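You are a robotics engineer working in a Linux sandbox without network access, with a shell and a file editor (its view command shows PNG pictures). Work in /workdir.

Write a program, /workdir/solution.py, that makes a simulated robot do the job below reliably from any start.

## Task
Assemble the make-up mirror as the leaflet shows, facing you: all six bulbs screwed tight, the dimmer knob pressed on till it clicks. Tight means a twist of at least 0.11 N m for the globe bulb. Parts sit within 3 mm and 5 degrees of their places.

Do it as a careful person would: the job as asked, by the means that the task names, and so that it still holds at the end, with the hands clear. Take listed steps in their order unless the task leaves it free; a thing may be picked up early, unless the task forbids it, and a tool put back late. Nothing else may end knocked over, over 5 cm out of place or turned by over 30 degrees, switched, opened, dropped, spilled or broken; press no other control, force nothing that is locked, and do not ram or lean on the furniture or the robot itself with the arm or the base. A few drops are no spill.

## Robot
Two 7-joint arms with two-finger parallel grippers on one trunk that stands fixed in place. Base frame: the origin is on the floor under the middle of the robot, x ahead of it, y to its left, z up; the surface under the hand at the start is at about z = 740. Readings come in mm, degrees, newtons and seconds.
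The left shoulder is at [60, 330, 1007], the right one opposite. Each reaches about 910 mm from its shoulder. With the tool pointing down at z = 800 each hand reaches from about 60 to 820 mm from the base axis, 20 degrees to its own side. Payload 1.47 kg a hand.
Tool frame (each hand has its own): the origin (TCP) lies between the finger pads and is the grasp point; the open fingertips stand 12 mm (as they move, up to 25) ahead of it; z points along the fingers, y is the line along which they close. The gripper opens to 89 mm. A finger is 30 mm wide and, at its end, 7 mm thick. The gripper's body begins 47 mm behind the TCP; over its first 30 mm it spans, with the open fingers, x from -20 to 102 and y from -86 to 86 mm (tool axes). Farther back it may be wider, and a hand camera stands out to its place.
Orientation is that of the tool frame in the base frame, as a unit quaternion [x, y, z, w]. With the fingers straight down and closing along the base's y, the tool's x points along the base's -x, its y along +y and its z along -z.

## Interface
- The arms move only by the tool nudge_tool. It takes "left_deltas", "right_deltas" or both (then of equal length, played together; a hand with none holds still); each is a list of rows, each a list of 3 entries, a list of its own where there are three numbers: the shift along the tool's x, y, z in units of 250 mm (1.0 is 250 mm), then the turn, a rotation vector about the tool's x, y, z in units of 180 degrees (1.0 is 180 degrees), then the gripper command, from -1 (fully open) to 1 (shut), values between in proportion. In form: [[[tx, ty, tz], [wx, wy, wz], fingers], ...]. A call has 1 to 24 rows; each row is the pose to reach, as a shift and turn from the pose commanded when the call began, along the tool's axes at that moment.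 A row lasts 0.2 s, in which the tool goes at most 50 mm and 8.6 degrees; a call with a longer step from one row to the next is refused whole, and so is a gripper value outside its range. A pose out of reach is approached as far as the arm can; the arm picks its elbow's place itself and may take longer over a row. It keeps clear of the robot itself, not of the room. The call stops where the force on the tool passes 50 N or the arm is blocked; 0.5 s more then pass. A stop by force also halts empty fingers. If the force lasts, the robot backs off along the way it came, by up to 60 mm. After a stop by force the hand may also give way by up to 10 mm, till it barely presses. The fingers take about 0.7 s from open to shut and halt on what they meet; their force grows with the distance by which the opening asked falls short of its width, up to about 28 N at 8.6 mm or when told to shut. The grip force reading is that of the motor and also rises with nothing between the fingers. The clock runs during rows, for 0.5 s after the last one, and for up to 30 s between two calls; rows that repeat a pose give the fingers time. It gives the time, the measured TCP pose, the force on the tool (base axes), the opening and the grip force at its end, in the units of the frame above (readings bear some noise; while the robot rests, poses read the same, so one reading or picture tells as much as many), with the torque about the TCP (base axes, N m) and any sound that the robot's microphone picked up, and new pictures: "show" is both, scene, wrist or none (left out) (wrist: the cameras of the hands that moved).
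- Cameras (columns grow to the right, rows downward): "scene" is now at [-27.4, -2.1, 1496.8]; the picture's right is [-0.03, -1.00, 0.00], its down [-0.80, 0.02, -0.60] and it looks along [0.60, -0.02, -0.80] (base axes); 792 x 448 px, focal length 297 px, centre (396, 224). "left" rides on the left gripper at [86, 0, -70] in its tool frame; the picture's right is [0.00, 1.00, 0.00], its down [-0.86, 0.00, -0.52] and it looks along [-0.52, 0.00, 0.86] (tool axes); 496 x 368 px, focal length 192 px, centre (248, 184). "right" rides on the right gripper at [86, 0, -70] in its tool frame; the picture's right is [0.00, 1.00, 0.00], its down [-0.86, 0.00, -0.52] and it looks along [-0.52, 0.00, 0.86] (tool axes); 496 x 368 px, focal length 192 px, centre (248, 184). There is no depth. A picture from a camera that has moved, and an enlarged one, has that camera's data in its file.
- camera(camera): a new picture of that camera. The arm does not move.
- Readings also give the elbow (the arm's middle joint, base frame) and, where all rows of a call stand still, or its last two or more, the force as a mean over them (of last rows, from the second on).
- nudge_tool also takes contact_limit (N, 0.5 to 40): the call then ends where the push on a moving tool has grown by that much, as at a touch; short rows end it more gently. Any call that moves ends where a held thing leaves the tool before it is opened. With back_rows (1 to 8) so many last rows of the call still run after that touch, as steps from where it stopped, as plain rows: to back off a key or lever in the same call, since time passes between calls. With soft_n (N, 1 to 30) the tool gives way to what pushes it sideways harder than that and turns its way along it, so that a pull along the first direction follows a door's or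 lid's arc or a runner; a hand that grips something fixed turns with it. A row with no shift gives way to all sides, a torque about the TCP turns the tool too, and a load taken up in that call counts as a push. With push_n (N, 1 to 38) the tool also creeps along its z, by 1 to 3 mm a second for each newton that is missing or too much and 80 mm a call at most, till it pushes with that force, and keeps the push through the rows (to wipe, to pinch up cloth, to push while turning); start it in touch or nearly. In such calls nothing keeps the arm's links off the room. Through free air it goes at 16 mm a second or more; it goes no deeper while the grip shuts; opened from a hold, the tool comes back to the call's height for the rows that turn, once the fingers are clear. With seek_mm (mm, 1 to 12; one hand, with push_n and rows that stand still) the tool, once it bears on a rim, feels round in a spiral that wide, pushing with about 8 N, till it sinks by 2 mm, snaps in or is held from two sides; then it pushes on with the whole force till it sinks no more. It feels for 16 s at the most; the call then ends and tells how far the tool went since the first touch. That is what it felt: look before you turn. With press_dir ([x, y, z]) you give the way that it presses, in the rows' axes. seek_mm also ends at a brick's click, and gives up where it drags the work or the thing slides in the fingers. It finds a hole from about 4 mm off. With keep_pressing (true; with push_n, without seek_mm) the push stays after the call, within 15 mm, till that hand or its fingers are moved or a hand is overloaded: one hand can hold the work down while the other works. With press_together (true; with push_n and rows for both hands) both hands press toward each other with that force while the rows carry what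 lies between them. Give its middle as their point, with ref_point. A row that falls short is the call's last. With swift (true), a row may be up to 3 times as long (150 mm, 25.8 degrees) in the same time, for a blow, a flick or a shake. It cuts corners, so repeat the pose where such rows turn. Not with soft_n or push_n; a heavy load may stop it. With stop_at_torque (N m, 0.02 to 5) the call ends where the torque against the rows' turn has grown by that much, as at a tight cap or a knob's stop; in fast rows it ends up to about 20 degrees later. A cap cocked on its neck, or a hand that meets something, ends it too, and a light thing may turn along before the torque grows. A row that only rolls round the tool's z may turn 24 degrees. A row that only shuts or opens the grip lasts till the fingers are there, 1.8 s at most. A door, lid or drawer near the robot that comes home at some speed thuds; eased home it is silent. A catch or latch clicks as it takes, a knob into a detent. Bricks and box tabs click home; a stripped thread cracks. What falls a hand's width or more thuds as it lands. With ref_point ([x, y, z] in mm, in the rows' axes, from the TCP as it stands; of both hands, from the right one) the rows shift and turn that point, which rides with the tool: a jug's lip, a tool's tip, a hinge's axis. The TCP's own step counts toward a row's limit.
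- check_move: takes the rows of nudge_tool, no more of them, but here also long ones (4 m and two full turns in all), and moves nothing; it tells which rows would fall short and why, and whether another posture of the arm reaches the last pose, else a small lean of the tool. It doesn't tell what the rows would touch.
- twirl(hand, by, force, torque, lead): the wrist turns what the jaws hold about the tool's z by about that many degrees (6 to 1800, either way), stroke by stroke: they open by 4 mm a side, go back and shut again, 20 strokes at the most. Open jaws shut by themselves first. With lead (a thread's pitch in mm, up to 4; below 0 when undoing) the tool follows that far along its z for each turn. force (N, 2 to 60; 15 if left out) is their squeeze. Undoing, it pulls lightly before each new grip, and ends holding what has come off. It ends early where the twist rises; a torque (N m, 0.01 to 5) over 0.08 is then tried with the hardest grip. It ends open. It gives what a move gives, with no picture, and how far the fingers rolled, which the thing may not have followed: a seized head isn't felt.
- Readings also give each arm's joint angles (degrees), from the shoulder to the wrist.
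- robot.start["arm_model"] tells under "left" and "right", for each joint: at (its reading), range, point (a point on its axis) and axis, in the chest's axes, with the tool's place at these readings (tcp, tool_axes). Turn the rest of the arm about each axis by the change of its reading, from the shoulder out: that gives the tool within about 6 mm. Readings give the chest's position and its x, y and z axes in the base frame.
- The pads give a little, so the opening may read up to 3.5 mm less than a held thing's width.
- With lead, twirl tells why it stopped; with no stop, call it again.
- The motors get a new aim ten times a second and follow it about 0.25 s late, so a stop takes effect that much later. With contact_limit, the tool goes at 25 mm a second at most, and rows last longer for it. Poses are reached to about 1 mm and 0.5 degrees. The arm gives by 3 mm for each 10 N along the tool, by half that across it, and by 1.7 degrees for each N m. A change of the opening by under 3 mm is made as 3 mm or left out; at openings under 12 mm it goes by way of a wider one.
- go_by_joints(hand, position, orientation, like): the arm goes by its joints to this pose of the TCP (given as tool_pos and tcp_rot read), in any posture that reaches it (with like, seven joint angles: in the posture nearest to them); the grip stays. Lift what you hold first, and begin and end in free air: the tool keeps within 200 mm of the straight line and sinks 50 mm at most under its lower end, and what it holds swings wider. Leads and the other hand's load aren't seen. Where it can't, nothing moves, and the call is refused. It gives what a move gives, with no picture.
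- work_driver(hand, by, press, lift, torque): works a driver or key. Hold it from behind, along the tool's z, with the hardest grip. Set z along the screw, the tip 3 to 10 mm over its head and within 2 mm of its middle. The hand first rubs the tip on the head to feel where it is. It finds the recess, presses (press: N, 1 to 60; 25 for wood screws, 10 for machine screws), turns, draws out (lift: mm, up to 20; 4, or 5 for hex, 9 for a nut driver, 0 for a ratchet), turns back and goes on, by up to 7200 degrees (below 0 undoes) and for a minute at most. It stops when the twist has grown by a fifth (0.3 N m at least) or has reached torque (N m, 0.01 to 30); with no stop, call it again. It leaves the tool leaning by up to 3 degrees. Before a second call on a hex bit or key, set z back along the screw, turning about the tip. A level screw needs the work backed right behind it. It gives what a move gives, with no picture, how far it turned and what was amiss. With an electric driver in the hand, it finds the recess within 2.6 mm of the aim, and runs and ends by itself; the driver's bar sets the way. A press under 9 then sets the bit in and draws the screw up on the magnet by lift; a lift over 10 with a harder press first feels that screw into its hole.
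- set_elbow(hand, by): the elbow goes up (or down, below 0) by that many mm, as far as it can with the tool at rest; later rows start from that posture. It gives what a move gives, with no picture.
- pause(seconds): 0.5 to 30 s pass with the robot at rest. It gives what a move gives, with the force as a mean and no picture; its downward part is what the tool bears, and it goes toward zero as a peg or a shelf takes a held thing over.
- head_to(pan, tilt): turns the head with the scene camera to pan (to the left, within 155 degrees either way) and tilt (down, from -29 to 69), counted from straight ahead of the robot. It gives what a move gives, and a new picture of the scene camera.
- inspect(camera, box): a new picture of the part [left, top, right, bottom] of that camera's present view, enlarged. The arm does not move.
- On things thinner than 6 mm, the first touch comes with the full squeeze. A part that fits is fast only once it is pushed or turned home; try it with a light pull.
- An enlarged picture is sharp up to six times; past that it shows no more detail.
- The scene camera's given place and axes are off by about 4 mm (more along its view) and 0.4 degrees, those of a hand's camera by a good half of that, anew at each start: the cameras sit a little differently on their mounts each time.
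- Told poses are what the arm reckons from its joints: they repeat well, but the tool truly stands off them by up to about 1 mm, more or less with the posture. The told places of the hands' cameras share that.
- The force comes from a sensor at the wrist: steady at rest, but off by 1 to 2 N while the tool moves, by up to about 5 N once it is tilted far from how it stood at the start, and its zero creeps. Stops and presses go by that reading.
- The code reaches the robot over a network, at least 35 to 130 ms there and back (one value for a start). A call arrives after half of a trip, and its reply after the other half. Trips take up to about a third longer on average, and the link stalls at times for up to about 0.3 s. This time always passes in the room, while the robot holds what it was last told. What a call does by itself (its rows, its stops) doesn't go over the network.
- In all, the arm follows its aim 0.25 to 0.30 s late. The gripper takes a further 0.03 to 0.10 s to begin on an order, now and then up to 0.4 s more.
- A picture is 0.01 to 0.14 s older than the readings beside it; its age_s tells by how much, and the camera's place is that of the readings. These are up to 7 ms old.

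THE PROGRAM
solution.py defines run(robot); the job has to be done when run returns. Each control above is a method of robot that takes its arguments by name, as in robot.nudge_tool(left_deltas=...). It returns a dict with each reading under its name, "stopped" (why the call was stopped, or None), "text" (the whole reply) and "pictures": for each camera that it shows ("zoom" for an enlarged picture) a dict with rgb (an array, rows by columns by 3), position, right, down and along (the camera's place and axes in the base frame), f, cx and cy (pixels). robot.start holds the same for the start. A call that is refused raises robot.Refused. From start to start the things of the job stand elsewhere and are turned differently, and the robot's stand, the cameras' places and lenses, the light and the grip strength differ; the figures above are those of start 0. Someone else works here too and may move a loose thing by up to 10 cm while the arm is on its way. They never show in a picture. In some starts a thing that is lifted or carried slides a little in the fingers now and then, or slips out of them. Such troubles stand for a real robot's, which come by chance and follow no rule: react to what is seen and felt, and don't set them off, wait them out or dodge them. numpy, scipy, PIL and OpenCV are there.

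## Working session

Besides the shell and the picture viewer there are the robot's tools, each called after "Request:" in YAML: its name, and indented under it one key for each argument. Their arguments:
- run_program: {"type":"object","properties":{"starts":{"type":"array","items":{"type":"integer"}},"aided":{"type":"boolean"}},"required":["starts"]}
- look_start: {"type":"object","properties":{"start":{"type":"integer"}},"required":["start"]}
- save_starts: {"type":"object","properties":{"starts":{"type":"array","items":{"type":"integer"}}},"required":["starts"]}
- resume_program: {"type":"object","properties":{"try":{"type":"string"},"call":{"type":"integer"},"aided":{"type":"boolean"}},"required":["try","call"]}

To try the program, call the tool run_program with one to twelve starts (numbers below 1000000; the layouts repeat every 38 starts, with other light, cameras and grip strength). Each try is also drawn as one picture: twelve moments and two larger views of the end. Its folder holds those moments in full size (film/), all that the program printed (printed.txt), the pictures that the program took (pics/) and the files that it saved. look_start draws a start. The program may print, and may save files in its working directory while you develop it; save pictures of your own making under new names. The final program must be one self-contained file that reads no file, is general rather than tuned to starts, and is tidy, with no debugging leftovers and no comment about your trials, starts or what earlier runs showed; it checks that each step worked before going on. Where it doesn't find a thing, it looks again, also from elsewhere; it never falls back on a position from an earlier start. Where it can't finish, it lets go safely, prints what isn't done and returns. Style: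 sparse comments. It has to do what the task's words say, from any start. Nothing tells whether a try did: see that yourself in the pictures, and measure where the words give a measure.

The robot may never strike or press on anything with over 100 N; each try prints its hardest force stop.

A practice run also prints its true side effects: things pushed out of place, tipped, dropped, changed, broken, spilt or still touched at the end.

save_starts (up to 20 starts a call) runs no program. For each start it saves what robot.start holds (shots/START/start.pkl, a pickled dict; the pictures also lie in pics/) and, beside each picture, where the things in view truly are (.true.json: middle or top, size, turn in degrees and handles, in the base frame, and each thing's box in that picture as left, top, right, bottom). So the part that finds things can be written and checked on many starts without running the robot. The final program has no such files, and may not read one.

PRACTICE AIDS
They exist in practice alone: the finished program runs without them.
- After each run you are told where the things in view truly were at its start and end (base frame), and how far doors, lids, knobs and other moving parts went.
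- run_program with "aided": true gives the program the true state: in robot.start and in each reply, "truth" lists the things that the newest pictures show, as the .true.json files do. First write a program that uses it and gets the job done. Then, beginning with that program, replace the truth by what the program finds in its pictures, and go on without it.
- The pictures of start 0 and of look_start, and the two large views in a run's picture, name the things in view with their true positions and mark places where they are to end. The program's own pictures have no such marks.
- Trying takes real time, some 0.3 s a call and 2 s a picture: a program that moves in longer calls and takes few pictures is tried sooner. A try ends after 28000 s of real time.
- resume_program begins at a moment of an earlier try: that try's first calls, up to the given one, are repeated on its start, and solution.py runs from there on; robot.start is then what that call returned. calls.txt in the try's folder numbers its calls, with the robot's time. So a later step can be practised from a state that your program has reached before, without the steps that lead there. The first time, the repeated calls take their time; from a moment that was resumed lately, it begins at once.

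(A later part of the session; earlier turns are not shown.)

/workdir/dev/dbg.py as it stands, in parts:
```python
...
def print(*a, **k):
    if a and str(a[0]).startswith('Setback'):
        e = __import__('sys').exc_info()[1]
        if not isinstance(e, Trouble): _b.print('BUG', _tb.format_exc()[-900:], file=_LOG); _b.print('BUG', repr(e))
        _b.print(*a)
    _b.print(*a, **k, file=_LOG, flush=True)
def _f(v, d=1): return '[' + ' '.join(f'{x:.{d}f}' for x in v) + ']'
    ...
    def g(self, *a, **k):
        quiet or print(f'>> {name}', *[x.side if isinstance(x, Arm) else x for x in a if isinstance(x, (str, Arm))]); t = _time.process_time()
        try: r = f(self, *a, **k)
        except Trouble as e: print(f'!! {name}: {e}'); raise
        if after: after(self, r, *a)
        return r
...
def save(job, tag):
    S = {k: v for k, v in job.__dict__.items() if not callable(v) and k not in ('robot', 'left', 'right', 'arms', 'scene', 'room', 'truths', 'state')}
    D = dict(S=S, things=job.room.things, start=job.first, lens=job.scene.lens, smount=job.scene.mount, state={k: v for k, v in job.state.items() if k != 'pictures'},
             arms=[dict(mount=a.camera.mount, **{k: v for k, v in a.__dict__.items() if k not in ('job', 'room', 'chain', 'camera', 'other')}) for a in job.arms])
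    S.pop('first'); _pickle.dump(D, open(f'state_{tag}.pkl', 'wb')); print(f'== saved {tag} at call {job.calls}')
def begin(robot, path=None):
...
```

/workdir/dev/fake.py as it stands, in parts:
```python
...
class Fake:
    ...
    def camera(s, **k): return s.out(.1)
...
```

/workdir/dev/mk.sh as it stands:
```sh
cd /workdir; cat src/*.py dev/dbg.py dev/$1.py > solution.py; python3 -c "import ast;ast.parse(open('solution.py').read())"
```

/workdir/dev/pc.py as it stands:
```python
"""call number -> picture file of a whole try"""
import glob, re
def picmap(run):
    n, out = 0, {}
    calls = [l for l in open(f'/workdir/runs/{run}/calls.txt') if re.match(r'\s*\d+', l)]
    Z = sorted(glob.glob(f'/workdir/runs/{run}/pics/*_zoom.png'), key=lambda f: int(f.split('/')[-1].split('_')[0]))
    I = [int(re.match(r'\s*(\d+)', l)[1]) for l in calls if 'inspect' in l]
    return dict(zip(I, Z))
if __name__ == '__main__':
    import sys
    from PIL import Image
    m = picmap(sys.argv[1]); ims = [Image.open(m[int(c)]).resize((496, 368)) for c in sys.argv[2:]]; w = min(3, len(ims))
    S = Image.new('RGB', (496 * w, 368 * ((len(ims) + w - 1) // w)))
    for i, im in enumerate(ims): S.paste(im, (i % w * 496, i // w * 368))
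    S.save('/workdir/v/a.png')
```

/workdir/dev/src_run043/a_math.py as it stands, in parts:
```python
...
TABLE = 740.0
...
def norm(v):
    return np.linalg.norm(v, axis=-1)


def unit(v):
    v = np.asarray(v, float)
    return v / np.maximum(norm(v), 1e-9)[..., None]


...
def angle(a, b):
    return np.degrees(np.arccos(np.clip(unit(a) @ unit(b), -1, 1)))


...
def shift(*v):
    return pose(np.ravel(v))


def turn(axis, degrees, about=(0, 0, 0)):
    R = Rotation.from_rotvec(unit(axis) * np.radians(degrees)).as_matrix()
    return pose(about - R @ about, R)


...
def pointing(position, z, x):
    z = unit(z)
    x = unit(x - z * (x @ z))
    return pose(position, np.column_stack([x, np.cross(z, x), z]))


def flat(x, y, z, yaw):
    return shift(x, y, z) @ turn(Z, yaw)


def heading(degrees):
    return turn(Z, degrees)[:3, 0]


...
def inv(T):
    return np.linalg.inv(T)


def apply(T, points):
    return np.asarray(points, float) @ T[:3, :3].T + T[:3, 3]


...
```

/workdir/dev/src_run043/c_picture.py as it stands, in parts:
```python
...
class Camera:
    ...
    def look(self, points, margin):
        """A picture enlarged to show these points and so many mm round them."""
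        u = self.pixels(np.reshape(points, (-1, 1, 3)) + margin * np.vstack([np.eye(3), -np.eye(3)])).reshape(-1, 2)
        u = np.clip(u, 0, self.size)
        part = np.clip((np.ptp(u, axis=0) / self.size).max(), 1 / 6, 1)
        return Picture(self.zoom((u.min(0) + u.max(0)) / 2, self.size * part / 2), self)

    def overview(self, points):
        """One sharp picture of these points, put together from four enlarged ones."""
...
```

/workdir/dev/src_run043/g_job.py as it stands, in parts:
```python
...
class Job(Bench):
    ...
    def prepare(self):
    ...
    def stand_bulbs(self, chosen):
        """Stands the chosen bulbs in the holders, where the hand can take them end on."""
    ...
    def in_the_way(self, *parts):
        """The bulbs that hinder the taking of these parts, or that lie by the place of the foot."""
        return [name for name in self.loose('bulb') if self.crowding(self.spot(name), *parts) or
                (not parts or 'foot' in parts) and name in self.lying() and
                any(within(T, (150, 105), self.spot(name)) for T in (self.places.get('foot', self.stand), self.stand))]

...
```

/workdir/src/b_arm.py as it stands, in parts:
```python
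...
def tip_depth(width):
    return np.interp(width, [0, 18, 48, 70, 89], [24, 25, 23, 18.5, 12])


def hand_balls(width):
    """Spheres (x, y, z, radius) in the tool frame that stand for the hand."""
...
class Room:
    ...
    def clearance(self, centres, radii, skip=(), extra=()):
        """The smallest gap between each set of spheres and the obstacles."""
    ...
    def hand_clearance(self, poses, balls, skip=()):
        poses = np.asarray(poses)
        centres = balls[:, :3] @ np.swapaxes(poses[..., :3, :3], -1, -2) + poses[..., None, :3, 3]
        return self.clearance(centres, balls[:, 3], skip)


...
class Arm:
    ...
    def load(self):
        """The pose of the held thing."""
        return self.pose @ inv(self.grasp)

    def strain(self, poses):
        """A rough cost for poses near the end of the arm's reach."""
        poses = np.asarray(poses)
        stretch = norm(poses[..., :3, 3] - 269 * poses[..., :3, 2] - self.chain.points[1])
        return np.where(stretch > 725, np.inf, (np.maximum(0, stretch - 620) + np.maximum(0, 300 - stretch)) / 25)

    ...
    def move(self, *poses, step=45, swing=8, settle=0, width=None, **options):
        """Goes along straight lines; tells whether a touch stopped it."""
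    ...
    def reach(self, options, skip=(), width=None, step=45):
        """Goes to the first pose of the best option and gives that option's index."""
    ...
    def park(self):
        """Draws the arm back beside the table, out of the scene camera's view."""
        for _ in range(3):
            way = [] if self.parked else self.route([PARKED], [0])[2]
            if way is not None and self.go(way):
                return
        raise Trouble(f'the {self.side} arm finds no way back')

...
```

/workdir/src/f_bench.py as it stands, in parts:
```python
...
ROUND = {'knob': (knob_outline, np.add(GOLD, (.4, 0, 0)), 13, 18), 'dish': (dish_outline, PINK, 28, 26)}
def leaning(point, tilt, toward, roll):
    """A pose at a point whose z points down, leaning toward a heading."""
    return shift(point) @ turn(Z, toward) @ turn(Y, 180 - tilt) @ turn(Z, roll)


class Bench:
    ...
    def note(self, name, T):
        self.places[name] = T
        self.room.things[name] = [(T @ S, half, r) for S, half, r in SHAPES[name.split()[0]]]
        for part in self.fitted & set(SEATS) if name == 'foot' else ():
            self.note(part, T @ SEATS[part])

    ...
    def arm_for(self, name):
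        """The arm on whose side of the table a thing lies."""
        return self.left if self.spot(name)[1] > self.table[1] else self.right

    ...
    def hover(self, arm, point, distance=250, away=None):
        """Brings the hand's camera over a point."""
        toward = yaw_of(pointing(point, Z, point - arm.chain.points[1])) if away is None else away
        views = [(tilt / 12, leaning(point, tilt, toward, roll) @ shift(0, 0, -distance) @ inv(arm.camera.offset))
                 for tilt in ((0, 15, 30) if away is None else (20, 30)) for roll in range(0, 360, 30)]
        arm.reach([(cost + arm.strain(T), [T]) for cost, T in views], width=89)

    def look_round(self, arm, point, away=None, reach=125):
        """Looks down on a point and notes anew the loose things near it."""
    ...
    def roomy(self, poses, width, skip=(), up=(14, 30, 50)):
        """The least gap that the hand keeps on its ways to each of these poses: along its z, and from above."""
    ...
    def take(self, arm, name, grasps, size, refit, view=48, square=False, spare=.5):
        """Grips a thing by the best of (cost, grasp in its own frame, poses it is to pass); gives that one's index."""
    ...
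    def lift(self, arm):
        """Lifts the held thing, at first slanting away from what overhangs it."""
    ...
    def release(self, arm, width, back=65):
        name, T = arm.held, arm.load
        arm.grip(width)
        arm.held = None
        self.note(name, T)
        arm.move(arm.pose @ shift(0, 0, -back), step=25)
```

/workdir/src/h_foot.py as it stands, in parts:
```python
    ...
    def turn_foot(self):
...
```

View /workdir/v/a.png

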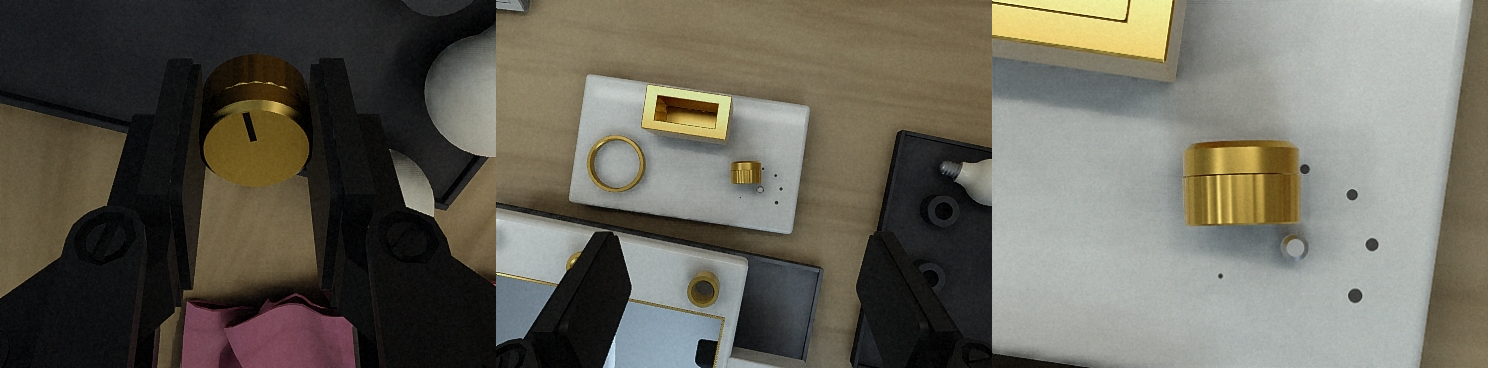

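```bash
cd /workdir && sed -n 1,272p src/c_picture.py | grep -v '^\s*$' | awk 'BEGIN{p=1} /^class Camera/{p=0} /^# Edges are rows/{p=1} p'
```

```text
# ---------------------------------------------------------------- pictures
# Weights on a picture's layers (light, red over blue, magenta over green) that tell a thing from its ground.
ANY, GOLD, PINK, WOOD = (0, 0, 0), (0, .6, -.5), (0, 0, 1), (0, 1, 0)
PALE, DARK, SHADE = (1, -.5, 0), (-.5, -1, 0), (-1, 0, 0)
LAYERS = np.float32([[1 / 3, 1, 1], [1 / 3, 0, -2], [1 / 3, -1, 1]])
def camera_pose(shot):
    return pose(shot['position'], np.array([shot['right'], shot['down'], shot['along']]).T)
class Picture:
    def __init__(self, shot, camera):
        self.camera, self.told = camera, camera_pose(shot)
        self.f, self.middle = shot['f'], np.array([shot['cx'], shot['cy']]) - .5
        self.colours = cv2.GaussianBlur(shot['rgb'].astype('f4'), (0, 0), .8) + 12
        self.layers = np.log(self.colours) @ LAYERS
    @property
    def pose(self):
        return self.told @ motion(self.camera.mount)
    def project(self, points, view=None):
        v = apply(inv(self.pose) if view is None else view, points)
        return self.middle + self.f * v[..., :2] / np.maximum(v[..., 2:], 1)
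    def shows(self, pixels):
        return ((pixels > 3) & (pixels < np.array(self.layers.shape[1::-1]) - 4)).all(-1)
    def at(self, pixels, plain=False):
        grid = np.ascontiguousarray(pixels, 'f4').reshape(len(pixels), -1, 2)
        source = self.colours if plain else self.layers
        values = cv2.remap(source, grid, None, cv2.INTER_LINEAR, borderMode=cv2.BORDER_REPLICATE)
        return values.reshape(*pixels.shape[:-1], 3)
    def edges_near(self, pixels, normals, kinds, window):
        """How far along each normal the best edge of its kind lies, and its strength."""
        s = np.arange(-window - 1.5, window + 1.6, .5)
        across, along = pixels[:, None] + normals[:, None] * s[:, None], normals[:, None, ::-1] * [1, -1]
        strips = sum(self.at(across + d * along, True) for d in (-1.5, 0, 1.5))
        strips = strips / strips.mean(1, keepdims=True) @ LAYERS
        strength, s = contrast(strips[:, :-4] - strips[:, 4:], kinds), s[2:-2]
        i = (np.tanh(strength / .6) * np.exp(-.5 * (s / window) ** 2))[:, 1:-1].argmax(1) + 1
        n = np.arange(len(i))
        for _ in range(2):
            i = np.clip(i + np.sign(strength[n, i + 1] - strength[n, i - 1]).astype(int) *
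                        (strength[n, i] < np.maximum(strength[n, i - 1], strength[n, i + 1])), 1, len(s) - 2)
        a, b, c = strength[n, i - 1], strength[n, i], strength[n, i + 1]
        return s[i] + .25 * np.clip((a - c) / np.minimum(a - 2 * b + c, -1e-6), -2, 2), b
    def scale(self, point):
        """Pixels to the mm at this point."""
        return self.f / max(apply(inv(self.pose), point)[2], 20)
    def on_plane(self, pixel, point, normal=Z):
        T = self.pose
        ray = T[:3, :3] @ np.r_[(pixel - self.middle) / self.f, 1]
        return T[:3, 3] + ray * ((point - T[:3, 3]) @ normal) / (ray @ normal)
    def from_above(self, centre, reach, cell):
        """The points of a level grid, what the picture shows there, and which of them it shows."""
        s = np.arange(-reach, reach + 1, cell)
        points = np.asarray(centre) + np.dstack([*np.meshgrid(s, s, indexing='ij'), np.zeros((len(s), len(s)))])
        pixels = self.project(points)
        return points, self.at(pixels), self.shows(pixels)
    def trace(self, edges, T):
        """Where a thing's edges fall: those in view, their pixels and their outward normals."""
        view = inv(self.pose) @ T
        u, along, out = (self.project(edges[:, :3] + .1 * d, view) for d in (0, edges[:, 3:6], edges[:, 6:9]))
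        normals = unit((along - u)[:, ::-1] * [1, -1])
        normals *= np.sign(((out - u) * normals).sum(1))[:, None]
        ok = self.shows(u)
        return edges[ok], u[ok], normals[ok]
    def eye(self, T):
        return apply(inv(T), self.pose[:3, 3])
# Edges are rows of: point, direction along the edge, direction out of the thing, layer weights.
def edge_rows(points, along, out, kind):
    points = np.asarray(points, float)
    return np.hstack([points, *(np.broadcast_to(v, points.shape) for v in (along, out, kind))])
def spokes(n):
    a = np.arange(n) * 2 * np.pi / n
    return np.c_[np.cos(a), np.sin(a), np.zeros(n)]
def line(a, b, out, kind, n=6):
    a, b = np.array(a, float), np.array(b, float)
    return edge_rows(a + (b - a) * np.linspace(.1, .9, n)[:, None], unit(b - a), out, kind)
def ring(centre, radius, kind, n=24, sense=1):
    out = spokes(n)
    return edge_rows(centre + radius * out, np.cross(Z, out), sense * out, kind)
def oblong(centre, half, kind, n=6):
    return np.vstack([line(centre + (out + side) * (*half, 0), centre + (out - side) * (*half, 0), out, kind, n)
                      for out, side in ((X, Y), (-X, Y), (Y, X), (-Y, X))])
def drum(eye, centre, radius, height, kind, n=24):
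    """The outline of an upright cylinder whose top has this centre."""
    top, foot = ring(centre, radius, kind, n), ring(centre - height * Z, radius, kind, n)
    facing = ((eye - top[:, :3]) * top[:, 6:9]).sum(1) > 0
    rows = [top[~facing], foot[facing]]
    off = (eye - centre) * [1, 1, 0]
    if norm(off) > 3 * radius and norm(off) * height > .3 * radius * abs(eye[2] - centre[2]):
        cos = radius / norm(off)
        for s in (1, -1):
            out = unit(off) * cos + s * np.cross(Z, unit(off)) * np.sqrt(1 - cos ** 2)
            rows.append(line(centre + radius * out, centre + radius * out - height * Z, out, kind, 3))
    return np.vstack(rows)
def block(eye, centre, half, kind, n=6, rounding=0):
    """The outline of a box."""
    centre, half, rows = np.array(centre, float), np.array(half, float), []
    for a, b, c in ((X, Y, Z), (Y, Z, X), (Z, X, Y)):
        for u, v in ((a, b), (a, -b), (-a, b), (-a, -b)):
            middle = centre + (u + v) * (half - rounding)
            if ((eye - middle) @ u > 0) != ((eye - middle) @ v > 0):
                out = unit(np.cross(c, eye - middle))
                out *= np.sign(out @ (u + v))
                middle += rounding * out
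                count = max(2, int(n * (c @ half) / half.max()))
                rows.append(line(middle - c * half, middle + c * half, out, kind, count))
    return np.vstack(rows)
def hoop(eye, centre, radius, thickness, kind, n=24):
    """Both outlines of a ring of round section."""
    rows = []
    for sense in (1, -1):
        e = ring(centre, radius, kind, n)
        out = unit(np.cross(e[:, 3:6], eye - e[:, :3]))
        out *= sense * np.sign((out * e[:, 6:9]).sum(1))[:, None]
        rows.append(edge_rows(e[:, :3] + thickness * out, e[:, 3:6], out, kind))
    return np.vstack(rows)
def ball(eye, radius, kind, n=32):
    view = pointing((0, 0, 0), eye, np.cross(eye, (.3, .5, .1)))
    sink = radius ** 2 / norm(eye)
    out = apply(view, spokes(n))
    return edge_rows(sink * unit(eye) + np.sqrt(radius ** 2 - sink ** 2) * out, np.cross(unit(eye), out), out, kind)
def contrast(difference, kinds):
    """How much a step in the layers, from outside to inside, looks like each edge."""
    kinds = kinds.reshape(len(kinds), *[1] * (difference.ndim - 2), 3).astype('f4')
    return np.where(kinds.any(-1), (difference * kinds).sum(-1), norm(difference * np.float32([1, .7, .5])))
def match(picture, outline, poses, reach, cell=2):
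    """The best of these poses, each tried shifted in its own plane: (score from 0 to 1, pose)."""
    score, found, moved = -1, poses[0], None
    k = picture.scale(poses[0][:3, 3])
    s = np.arange(-(reach // cell), reach // cell + 1) * cell * k
    shifts = np.dstack(np.meshgrid(s, s)).reshape(-1, 2).astype('f4')
    for T in poses:
        every = outline(picture.eye(T))
        edges, u, normals = picture.trace(every, T)
        if len(edges) < max(6, .4 * len(every)):
            continue
        step = max(1.5, .8 * cell * k) * normals
        inner, outer = (picture.at(p.astype('f4')[:, None] + shifts) for p in (u - step, u + step))
        scores = np.tanh(contrast(inner - outer, edges[:, 9:]) / .3).sum(0) / max(len(edges), .75 * len(every))
        if scores.max() > score:
            score, found, moved = scores.max(), T, shifts[scores.argmax()]
    if moved is None:
        return score, found
    point = picture.on_plane(picture.project(found[:3, 3]) + moved, found[:3, 3], found[:3, 2])
    return score, pose(point, found[:3, :3])
def evidence(picture, outline, T, blur=1):
    """How much more the picture speaks for a thing's edges than against them."""
    edges, u, normals = picture.trace(outline(picture.eye(T)), T)
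    if not len(edges):
        return 0
    step = normals * max(1.5, blur * picture.scale(T[:3, 3]))
    return (np.tanh(contrast(picture.at(u - step) - picture.at(u + step), edges[:, 9:]) / .25) - .4).sum()
def fit(pictures, outline, T, spread, slack=3., mount=None):
    """Refines a pose till the outline lies on the pictures' edges: (share of it that does, pose).
    spread holds the pose's doubt along and about its own axes; mount, if given, that of the camera's mount."""
    camera, share = pictures[0].camera, 0
    doubt = np.r_[spread, np.zeros(6) if mount is None else mount]
    free, values, first = np.flatnonzero(doubt), np.zeros(12), camera.mount
    for narrowing in (1, .8, .6, .4, .25, .15, 0, 0):
        now, hits = T @ motion(values[:6]), []
        rows = [np.c_[np.diag(1 / doubt[free]), -values[free] / doubt[free]]]
        for picture in pictures:
            edges, u, normals = picture.trace(outline(picture.eye(now)), now)
            if len(edges) < 6:
                continue
            k = picture.scale(now[:3, 3])
            close = max(1.2, .35 * k)
            window = max(2 * close, slack * narrowing * k)
            miss, strength = picture.edges_near(u, normals, edges[:, 9:], window)
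            weight = np.clip(strength / .15 - .3, 0, 1) / (1 + (2.5 * miss / window) ** 2) / close
            hits.append((np.abs(miss) < close) & (strength > .06))
            slopes = []
            for step in np.eye(12)[free] * .05:
                lens = picture.told @ motion(picture.camera.mount + step[6:] * (picture.camera is camera))
                view = inv(lens) @ T @ motion(values[:6] + step[:6])
                slopes.append(((picture.project(edges[:, :3], view) - u) * normals).sum(1) / .05)
            rows.append(np.column_stack(slopes + [miss]) * weight[:, None])
        if not hits:
            break
        rows = np.vstack(rows)
        values[free] += np.linalg.lstsq(rows[:, :-1], rows[:, -1], rcond=None)[0]
        camera.mount, share = first + values[6:], np.concatenate(hits).mean()
    return share, T @ motion(values[:6])
def blobs(picture, kind, radius, centre, reach, count):
```

```bash
cd /workdir && cat src/a_math.py | sed -n 1,107p; sed -n '/#100 /,/#112 /p' runs/046_start419/log.txt | cut -c1-200; grep -n -B12 "^Setback" runs/046_start438/log.txt | cut -c1-200;  grep -n -B22 "^Setback" runs/046_start429/log.txt | cut -c1-200
```

```text
"""Assembles the make-up mirror: foot, knob, dish, frame, then six bulbs."""
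import cv2
import numpy as np
from scipy.spatial.transform import Rotation

X, Y, Z = np.eye(3)
TABLE = 740.0


class Trouble(Exception):
    """A step did not work out."""


class Cramped(Trouble):
    """There is no room or reach for a move."""


class Moved(Trouble):
    """A thing is not where it was seen."""


class Slipped(Trouble):
    """A held thing left the fingers."""


# ---------------------------------------------------------------- geometry

def norm(v):
    return np.linalg.norm(v, axis=-1)


def unit(v):
    v = np.asarray(v, float)
    return v / np.maximum(norm(v), 1e-9)[..., None]


def wrap(degrees, period=360):
    return (degrees + period / 2) % period - period / 2


def angle(a, b):
    return np.degrees(np.arccos(np.clip(unit(a) @ unit(b), -1, 1)))


def pose(position=(0, 0, 0), rotation=np.eye(3)):
    T = np.eye(4)
    T[:3, :3], T[:3, 3] = rotation, position
    return T


def shift(*v):
    return pose(np.ravel(v))


def turn(axis, degrees, about=(0, 0, 0)):
    R = Rotation.from_rotvec(unit(axis) * np.radians(degrees)).as_matrix()
    return pose(about - R @ about, R)


def motion(v):
    """Pose from a shift in mm and a rotation vector in degrees."""
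    return pose(v[:3], Rotation.from_rotvec(v[3:], degrees=True).as_matrix())


def pointing(position, z, x):
    z = unit(z)
    x = unit(x - z * (x @ z))
    return pose(position, np.column_stack([x, np.cross(z, x), z]))


def flat(x, y, z, yaw):
    return shift(x, y, z) @ turn(Z, yaw)


def heading(degrees):
    return turn(Z, degrees)[:3, 0]


def yaw_of(T):
    return np.degrees(np.arctan2(T[1, 0], T[0, 0]))


def inv(T):
    return np.linalg.inv(T)


def apply(T, points):
    return np.asarray(points, float) @ T[:3, :3].T + T[:3, 3]


def rotvec(R):
    return Rotation.from_matrix(R[..., :3, :3]).as_rotvec(degrees=True)


def rolled(A, B):
    """How far B is rolled on from A about their z."""
    return (yaw_of(inv(A) @ B) + 20) % 360 - 20


def between(poses, step, swing):
    """Poses along straight lines through the given ones, without the first."""
    out = []
    for A, B in zip(poses, poses[1:]):
        w, d = rotvec(inv(A) @ B), B[:3, 3] - A[:3, 3]
        n = int(np.ceil(max(norm(d) / step, norm(w) / swing, 1e-3)))
        out += [shift(d * s) @ A @ motion(np.r_[0, 0, 0, w * s]) for s in np.arange(1, n + 1) / n]
    return out
340-#278 t=415.9 go_b R like=[-15 -22 -1 121 20 97 8] off=0 p=[369.1 -329.2 1073.8] F=[0.1 0.0 -0.7] T=[0.02 0.05 0.03] op=44.9 q=[-15 -21 -1 121 20 97 8] 
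341-#279 t=417.1 go_b R like=[-8 -42 0 130 0 92 0] off=0 p=[315.9 -365.6 1103.0] F=[-0.1 0.2 -0.2] T=[-0.05 0.00 0.00] op=44.9 q=[-8 -42 -0 130 0 92 0] 
342->> take left bulb 19
343-#280 t=420.6 nudg10 L  p=[481.5 126.5 866.5] F=[-0.1 -0.1 -0.5] T=[0.02 -0.03 -0.01] op=49.7 q=[-94 -15 118 125 18 49 -14] 
344-#282 t=421.7 nudg2 L  p=[467.7 114.6 828.4] F=[-0.1 -0.1 -0.6] T=[0.02 -0.04 -0.01] op=49.7 q=[-84 -20 115 133 13 36 -4] 
345-#283 t=423.9 nudg8 L contact_limit=5 p=[471.8 118.7 796.7] F=[-0.3 -0.1 -0.5] T=[0.02 -0.06 -0.01] op=49.7 q=[-91 -25 123 133 20 32 -9] 
346-#284 t=424.9 nudg1 L  p=[471.9 118.9 797.0] F=[-0.2 -0.3 -0.5] T=[0.07 -0.06 -0.01] op=40.1 q=[-91 -25 123 133 20 32 -9] 
347-   grasp [0.6 -0.3 8.1] axis [0.00 -0.00 1.00] tool [0.15 0.12 -0.98]
348-#285 t=426.8 nudg6 L  p=[461.5 110.3 865.6] F=[-0.2 -0.4 -0.8] T=[0.08 -0.05 0.00] op=40.1 q=[-74 -14 106 132 4 41 2] 
349-   check_bulb: grasp [-1.34 0.56 9.58] axis [-0.051 0.154 0.987]
350-!! face_socket: the left arm finds no way there
351-!! install_bulb: the left arm finds no way there
352:Setback: the left arm finds no way there.
577-#484 t=770.0 go_b L like=[14 -25 4 116 -37 82 -11] off=1 p=[455.3 354.8 1185.1] F=[-0.6 0.0 -0.3] T=[0.08 -0.11 -0.02] op=48.4 q=[13 -26 4 116 -37 82 -11] 
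578-#485 t=771.2 go_b L like=[3 -34 2 123 -19 87 -5] off=0 p=[378.4 381.8 1134.6] F=[-0.2 0.0 -0.2] T=[0.05 -0.03 0.01] op=48.4 q=[2 -34 2 123 -18 87 -6] 
579-#486 t=772.4 go_b L like=[-8 -42 0 130 0 92 0] off=0 p=[315.3 366.5 1102.5] F=[0.3 -0.5 -0.4] T=[0.07 0.06 0.01] op=48.4 q=[-8 -42 -0 130 -0 92 -0] 
580->> take right bulb 16
581-#487 t=775.7 nudg9 R  p=[574.2 -366.2 866.1] F=[-0.2 -0.3 -0.4] T=[0.05 -0.04 -0.03] op=50.7 q=[-8 16 5 115 -1 50 24] 
582-#489 t=776.9 nudg2 R  p=[559.4 -377.3 829.7] F=[-0.1 -0.2 0.3] T=[0.05 -0.01 0.00] op=50.7 q=[-16 12 8 130 16 28 6] 
583-#490 t=779.2 nudg8 R contact_limit=5 p=[565.2 -372.4 796.4] F=[-0.4 -0.2 0.1] T=[0.05 -0.05 -0.01] op=50.7 q=[-15 18 9 130 17 23 5] 
584-#491 t=780.8 nudg1 R  p=[565.0 -372.5 796.6] F=[-0.3 -0.3 0.4] T=[0.03 -0.01 0.00] op=40.3 q=[-15 18 9 130 17 23 5] 
585-   grasp [0.1 0.1 7.5] axis [0.00 -0.00 1.00] tool [0.20 0.14 -0.97]
586-#492 t=782.6 nudg6 R  p=[550.3 -382.7 864.1] F=[-0.4 -0.1 -0.1] T=[0.03 -0.05 -0.02] op=40.3 q=[-16 7 8 131 16 33 6] 
587-   check_bulb: grasp [-0.49 -0.45 7.48] axis [0.004 0.112 0.994]
588-#494 t=789.4 go_b R like=[3 -2 -9 124 -8 42 -5] off=17 p=[571.4 -395.0 971.6] F=[-0.5 -0.2 0.0] T=[0.03 -0.06 0.01] op=40.3 q=[-14 -2 8 124 -7 42 -6] 
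589-#495 t=790.9 go_b R like=[23 -11 -26 118 -32 50 -16] off=0 p=[576.6 -433.3 1088.2] F=[-0.8 0.4 0.0] T=[-0.04 -0.09 0.01] op=40.3 q=[23 -11 -26 117 -32 51 -16] 
590-#496 t=792.3 go_b R like=[34 1 -30 120 -58 52 -3] off=11 p=[599.2 -413.6 1009.4] F=[0.5 0.9 0.3] T=[0.01 0.10 -0.08] op=40.3 q=[24 1 -19 120 -59 52 -3] 
591-#497 t=793.7 go_b R like=[45 13 -34 124 -85 53 10] off=2 p=[626.8 -367.9 961.5] F=[0.3 0.3 1.3] T=[0.17 0.14 -0.07] op=40.3 q=[43 13 -31 124 -86 54 10] 
592-#498 t=795.0 go_b R like=[57 26 -38 127 -112 55 23] off=2 p=[648.0 -283.3 918.6] F=[1.2 -0.1 1.7] T=[0.18 0.24 -0.09] op=40.3 q=[55 25 -36 127 -112 56 22] 
593-#499 t=796.4 go_b R like=[68 38 -42 130 -139 56 35] off=2 p=[636.0 -177.6 855.3] F=[0.8 -0.2 1.3] T=[0.06 0.25 0.03] op=40.3 q=[66 36 -39 130 -139 57 34] 
594-   face_socket: (np.int64(210), 135)
595-   see_socket: 5 [727.3 -179.6 854.0] z [-1.000 0.003 -0.007] vs seat [1.2 0.2 -0.3]
596-   check_bulb: grasp [0.21 0.51 6.63] axis [-0.114 0.216 0.970]
597-!! start_thread: the bulb sits askew in the fingers
598-!! install_bulb: the bulb sits askew in the fingers
599:Setback: the bulb sits askew in the fingers.
```

```bash
cd /workdir && python3 dev/pc.py 046_start419 102 103 105
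```

```text
(no output)
```

View /workdir/v/a.png

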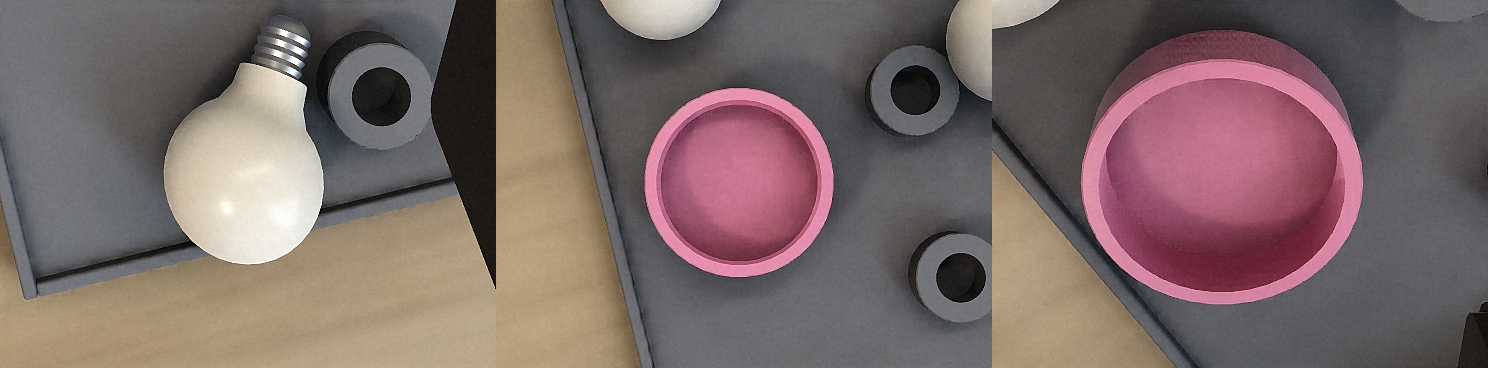

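```bash
cd /workdir && cat > dev/e24.py <<'E'
RESTS = {n: (shift(0, 0, h), shift(0, 0, r) @ turn(Y, 90) @ shift(0, 0, h / 2), turn(Y, 180)) for n, (_, _, r, h) in ROUND.items()}
def tip(self, arm, name, toward, after):
    """toward: headings of the tool's lean; after: attitude to be reached"""
    radius, height = ROUND[name][2:]
    T, size = self.places[name], 2 * radius
    middle, back = apply(T, -min(9, height / 2) * Z), tip_depth(size)
    spots = np.array([self.table + (x, arm.sign * y, 0) for x in range(90, 400, 30) for y in range(210, 500, 30)])
    gaps = self.room.clearance(spots[:, None] + 10 * Z, 0, (name, 'table'))
    spot = spots[np.argmax(np.minimum(gaps, 110) - .05 * norm(spots - (450, 330 * arm.sign, TABLE)))]
    grasps = []
    for h in toward:
        R = turn(np.cross(-heading(h), Z), 85, middle) @ T
        low = apply(R, -height / 2 * Z)[2] - abs(R[2, 2]) * height / 2 - radius * np.sqrt(1 - R[2, 2] ** 2)
        ends = np.array([flat(*spot, yaw) @ shift(-middle[0], -middle[1], 2 - low) @ R for yaw in range(0, 360, 30)])
        for tilt, roll in ((25, 0), (33, 0), (40, 0), (45, 180), (52, 180), (60, 180)):
            for d in (8, 5, 3, 1, -1):
                for s in (-6, -3, 0, 3, 6):
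                    G = inv(T) @ leaning(middle, tilt, h, roll) @ shift(s, 0, d - back)
                    if self.room.hand_clearance([T @ G, ends[0] @ G], hand_balls(size + 11), set(self.room.things) - {'table'}).min() > .7:
                        grasps.append((-d + abs(s) / 6, G, None, ends))
    print('grasps', len(grasps))
    i = self.take(arm, name, [g[:3] for g in grasps], size, lambda picture, T: (1, T))
    self.lift(arm)
    arm.camera.look(arm.load[:3, 3], radius + 28)
    ends = grasps[i][3] @ arm.grasp
    gaps = self.roomy(ends, size + 11, (name, 'table'))
    P = ends[arm.reach([(arm.strain(P) + (max(0, 10 - gap) if gap > 2 else np.inf), [shift(0, 0, 60) @ P, P, P @ shift(0, 0, -65)]) for P, gap in zip(ends, gaps)])]
    arm.camera.look(arm.load[:3, 3], radius + 28)
    arm.move(shift(0, 0, 8) @ P, step=20)
    arm.move(shift(0, 0, -2) @ P, step=2, settle=1, contact_limit=2.5)
    self.release(arm, size + 11)
def run(robot):
    job = begin(robot); job.prepare(); job.turn_foot(); save(job, 'ready'); data = []
    try:
      for name in ('knob', 'dish'):
        arm = job.arm_for(name); arm.other.park(); radius, height = ROUND[name][2:]
        job.look_round(arm, job.spot(name))
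        def shots(tag, aways):
            for away in aways:
                T = job.places[name]; c = apply(T, -height / 2 * Z)
                job.hover(arm, c, away=away); arm.camera.look(c, 150); wide = job.calls; arm.camera.look(c, 2 * radius)
                t = [t for n, t in job.truths if name in t['name']][-1]
                if abs(t['tilt'] - angle(T[:3, 2], Z)) > 25: print('ATTITUDE OFF', t); 
                up = T[:3, 2] * (1, 1, 0); up = unit(up) * np.sin(np.radians(t['tilt'])) + Z * np.cos(np.radians(t['tilt']))
                T = pointing(np.array(t['centre']) + up * height / 2, up, np.array([.3, .5, .2])); job.note(name, T)
                data.append((name, tag, wide, job.calls, T, t, arm.side)); print('SHOT', name, tag, wide, job.calls, t, _f(up, 2))
            _pickle.dump(data, open('data.pkl', 'wb'))
        for stage in range(4):
            T = job.places[name]
            up = T[:3, 2]; h = np.degrees(np.arctan2(up[1], up[0]))
            if abs(up[2]) > .7: toward = range(0, 360, 30)
            else: toward = [h if stage < 2 else h + 180]
            try: tip(job, arm, name, toward, None)
            except Cramped:
                job.stand_bulbs(lambda: job.in_the_way(name)); arm.other.park(); tip(job, arm, name, toward, None)
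            shots(stage, (None, 90 * arm.sign, 180))
            arm.park(); job.scene.overview([job.table + (x, y, 0) for x in (-30, 680) for y in (-570, 570)]); print('OVERVIEW', job.calls)
    except Exception: print(_tb.format_exc()[-1500:]); _b.print('FAILED', _tb.format_exc()[-200:])
E
sh dev/mk.sh e24
```

```text
(no output)
```

Request:
run_program:
  starts: [456,459,462,466]
  aided: true

```text
start 456: the program ran to its end; ended at 404 s after 367 calls; force stops 0; side effects: none; picture: runs/047_start456/film.png
truly, at the start (base frame, mm): mirror foot middle [672.0, 16.0, 767.0], turned -113.0 degrees; mirror frame middle [435.0, 36.0, 789.0], turned -2.0 degrees; ring dish middle [582.0, 330.0, 761.0], turned -88.0 degrees; dimmer knob middle [565.0, -215.0, 757.0], turned -179.0 degrees; globe bulb middle [352.0, 247.0, 756.0], turned 23.0 degrees; globe bulb middle [514.0, 334.0, 764.0], turned -65.0 degrees; globe bulb middle [576.0, 245.0, 766.0], turned 118.0 degrees; globe bulb middle [625.0, -181.0, 764.0], turned 157.0 degrees; globe bulb middle [554.0, -101.0, 756.0], turned 68.0 degrees; globe bulb middle [386.0, -377.0, 756.0], turned 124.0 degrees; frame rest middle [434.0, 32.0, 756.0], turned -92.0 degrees; grey bulb board middle [554.0, 299.0, 750.0], turned -88.0 degrees; black bulb board middle [555.0, -235.0, 750.0], turned -90.0 degrees; bulb mirror leaflet middle [815.0, 420.0, 873.0], turned -92.0 degrees
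truly, at the end (base frame, mm): mirror foot middle [606.0, 14.0, 767.0], turned -90.0 degrees; mirror frame middle [435.0, 36.0, 789.0], turned -2.0 degrees; ring dish middle [492.0, 457.0, 753.0], turned 65.0 degrees; dimmer knob middle [356.0, -265.0, 749.0], turned -28.0 degrees; globe bulb middle [352.0, 247.0, 756.0], turned 23.0 degrees; globe bulb middle [514.0, 334.0, 764.0], turned -65.0 degrees; globe bulb middle [576.0, 245.0, 766.0], turned 118.0 degrees; globe bulb middle [625.0, -181.0, 764.0], turned 157.0 degrees; globe bulb middle [480.0, -204.0, 778.0], turned -32.0 degrees; globe bulb middle [386.0, -377.0, 756.0], turned 124.0 degrees; grey bulb board middle [554.0, 299.0, 750.0], turned -88.0 degrees; black bulb board middle [555.0, -235.0, 750.0], turned -90.0 degrees

start 459: the program ran to its end; ended at 220 s after 194 calls; force stops 0; side effects: none; picture: runs/047_start459/film.png
truly, at the start (base frame, mm): mirror foot middle [629.0, -211.0, 767.0], turned -16.0 degrees; mirror frame middle [385.0, -102.0, 789.0], turned -2.0 degrees; ring dish middle [535.0, 185.0, 761.0], turned -90.0 degrees; dimmer knob middle [574.0, -406.0, 757.0], turned 44.0 degrees; globe bulb middle [430.0, 125.0, 778.0], turned -90.0 degrees; globe bulb middle [446.0, 207.0, 764.0], turned 32.0 degrees; globe bulb middle [499.0, 30.0, 756.0], turned -8.0 degrees; globe bulb middle [420.0, -338.0, 764.0], turned -51.0 degrees; globe bulb middle [542.0, -319.0, 768.0], turned 87.0 degrees; globe bulb middle [337.0, -334.0, 756.0], turned 49.0 degrees; grey bulb board middle [505.0, 155.0, 750.0], turned -90.0 degrees; frame rest middle [385.0, -106.0, 756.0], turned -92.0 degrees; black bulb board middle [506.0, -386.0, 750.0], turned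 -84.0 degrees; bulb mirror leaflet middle [828.0, 185.0, 873.0], turned -75.0 degrees
truly, at the end (base frame, mm): mirror foot middle [556.0, -147.0, 767.0], turned -90.0 degrees; mirror frame middle [385.0, -102.0, 789.0], turned -2.0 degrees; ring dish middle [535.0, 185.0, 761.0], turned -90.0 degrees; dimmer knob middle [311.0, -536.0, 753.0], turned 148.0 degrees; globe bulb middle [430.0, 125.0, 778.0], turned -90.0 degrees; globe bulb middle [446.0, 207.0, 764.0], turned 32.0 degrees; globe bulb middle [499.0, 30.0, 756.0], turned -8.0 degrees; globe bulb middle [420.0, -338.0, 764.0], turned -51.0 degrees; globe bulb middle [542.0, -319.0, 768.0], turned 85.0 degrees; globe bulb middle [337.0, -334.0, 756.0], turned 49.0 degrees; black bulb board middle [506.0, -386.0, 750.0], turned -84.0 degrees; frame rest middle [385.0, -106.0, 756.0], turned -92.0 degrees
FAILED               ~~~~~~~~~^^^^^^^^^^^^^^^^^^^^^^
  File "solution.py", line 485, in plan
    raise Cramped(f'the {self.side} arm finds no way there')
<run_path>.Cramped: the right arm finds no way there

start 462: the program crashed; ended at 66 s after 53 calls; force stops 0; side effects: none; picture: runs/047_start462/film.png
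truly, at the start (base frame, mm): mirror foot middle [575.0, 88.0, 767.0], turned 145.0 degrees; mirror frame middle [339.0, 95.0, 789.0], turned -3.0 degrees; ring dish middle [382.0, 394.0, 761.0], turned 175.0 degrees; dimmer knob middle [439.0, -187.0, 757.0], turned 27.0 degrees; globe bulb middle [531.0, 313.0, 768.0], turned 58.0 degrees; globe bulb middle [414.0, 299.0, 764.0], turned -169.0 degrees; globe bulb middle [513.0, 360.0, 764.0], turned -76.0 degrees; globe bulb middle [510.0, -264.0, 764.0], turned -56.0 degrees; globe bulb middle [418.0, -221.0, 764.0], turned 60.0 degrees; globe bulb middle [524.0, -183.0, 764.0], turned -5.0 degrees; grey bulb board middle [455.0, 355.0, 750.0], turned -90.0 degrees; black bulb board middle [445.0, -188.0, 750.0], turned -93.0 degrees; bulb mirror leaflet middle [710.0, 449.0, 873.0], turned -88.0 degrees; frame rest middle [338.0, 91.0, 756.0], turned -93.0 degrees
truly, at the end (base frame, mm): mirror foot middle [649.0, 136.0, 767.0], turned 145.0 degrees; mirror frame middle [339.0, 95.0, 789.0], turned -3.0 degrees; ring dish middle [382.0, 394.0, 761.0], turned 175.0 degrees; dimmer knob middle [439.0, -187.0, 757.0], turned 27.0 degrees; globe bulb middle [531.0, 313.0, 768.0], turned 58.0 degrees; globe bulb middle [414.0, 299.0, 764.0], turned -169.0 degrees; globe bulb middle [513.0, 360.0, 764.0], turned -76.0 degrees; globe bulb middle [510.0, -264.0, 764.0], turned -56.0 degrees; globe bulb middle [418.0, -221.0, 764.0], turned 60.0 degrees; globe bulb middle [524.0, -183.0, 764.0], turned -5.0 degrees; frame rest middle [338.0, 91.0, 756.0], turned -93.0 degrees; black bulb board middle [445.0, -188.0, 750.0], turned -93.0 degrees; grey bulb board middle [455.0, 355.0, 750.0], turned -90.0 degrees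; bulb mirror leaflet middle [710.0, 449.0, 873.0], turned -88.0 degrees; pyjama shorts middle [606.0, -416.0, 774.0], its own corners (two of the hem, then the upper outer ends) [[616.0, -371.0, 741.0], [487.0, -380.0, 741.0], [488.0, -484.0, 745.0], [636.0, -510.0, 742.0]], the middle of its top edge [530.0, -437.0, 741.0], 18% lying open
Traceback (most recent call last):
  File "solution.py", line 2576, in run
    job = begin(robot); job.prepare(); job.turn_foot(); save(job, 'ready'); data = []
                                       ~~~~~~~~~~~~~^^
  File "solution.py", line 2468, in g
    try: r = f(self, *a, **k)
             ~^^^^^^^^^^^^^^^
  File "solution.py", line 1827, in turn_foot
    arm, path = self.take_foot(goal)
                ~~~~~~~~~~~~~~^^^^^^
  File "solution.py", line 1802, in take_foot
    return arm, moves[self.take(arm, 'foot', moves, size, fit_foot, 105)][2]
                      ~~~~~~~~~^^^^^^^^^^^^^^^^^^^^^^^^^^^^^^^^^^^^^^^^^
  File "solution.py", line 2468, in g
    try: r = f(self, *a, **k)
             ~^^^^^^^^^^^^^^^
  File "solution.py", line 1523, in take
    raise Moved(f'the {name.split()[0]} is not where it was')
<run_path>.Moved: the foot is not where it was

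start 466: the program ran to its end; ended at 141 s after 111 calls; force stops 0; side effects: none; picture: runs/047_start466/film.png
truly, at the start (base frame, mm): mirror foot middle [579.0, 29.0, 767.0], turned -156.0 degrees; mirror frame middle [322.0, 39.0, 789.0], turned 4.0 degrees; ring dish middle [384.0, 381.0, 761.0], turned -113.0 degrees; dimmer knob middle [484.0, -200.0, 757.0], turned -152.0 degrees; globe bulb middle [472.0, 372.0, 764.0], turned 107.0 degrees; globe bulb middle [467.0, 283.0, 768.0], turned 42.0 degrees; globe bulb middle [560.0, 349.0, 764.0], turned 37.0 degrees; globe bulb middle [400.0, -220.0, 765.0], turned 11.0 degrees; globe bulb middle [476.0, -274.0, 764.0], turned 9.0 degrees; globe bulb middle [412.0, -318.0, 764.0], turned -20.0 degrees; frame rest middle [322.0, 35.0, 756.0], turned -86.0 degrees; black bulb board middle [441.0, -267.0, 750.0], turned -78.0 degrees; grey bulb board middle [455.0, 332.0, 750.0], turned -94.0 degrees; bulb mirror leaflet middle [729.0, 370.0, 873.0], turned -92.0 degrees
truly, at the end (base frame, mm): mirror foot middle [495.0, 13.0, 767.0], turned -90.0 degrees; mirror frame middle [322.0, 39.0, 789.0], turned 4.0 degrees; ring dish middle [384.0, 381.0, 761.0], turned -113.0 degrees; dimmer knob middle [273.0, -455.0, 753.0], turned 150.0 degrees; globe bulb middle [472.0, 372.0, 764.0], turned 107.0 degrees; globe bulb middle [467.0, 283.0, 768.0], turned 42.0 degrees; globe bulb middle [560.0, 349.0, 764.0], turned 37.0 degrees; globe bulb middle [400.0, -220.0, 765.0], turned 11.0 degrees; globe bulb middle [476.0, -274.0, 764.0], turned 9.0 degrees; globe bulb middle [412.0, -318.0, 764.0], turned -20.0 degrees; grey bulb board middle [455.0, 332.0, 750.0], turned -94.0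 degrees; black bulb board middle [441.0, -267.0, 750.0], turned -78.0 degrees; pyjama shorts middle [606.0, -466.0, 774.0], its own corners (two of the hem, then the upper outer ends) [[616.0, -421.0, 741.0], [487.0, -430.0, 741.0], [488.0, -534.0, 745.0], [636.0, -560.0, 742.0]], the middle of its top edge [530.0, -487.0, 741.0], 18% lying open
FAILED               ~~~~~~~~~^^^^^^^^^^^^^^^^^^^^^^
  File "solution.py", line 485, in plan
    raise Cramped(f'the {self.side} arm finds no way there')
<run_path>.Cramped: the right arm finds no way there
```

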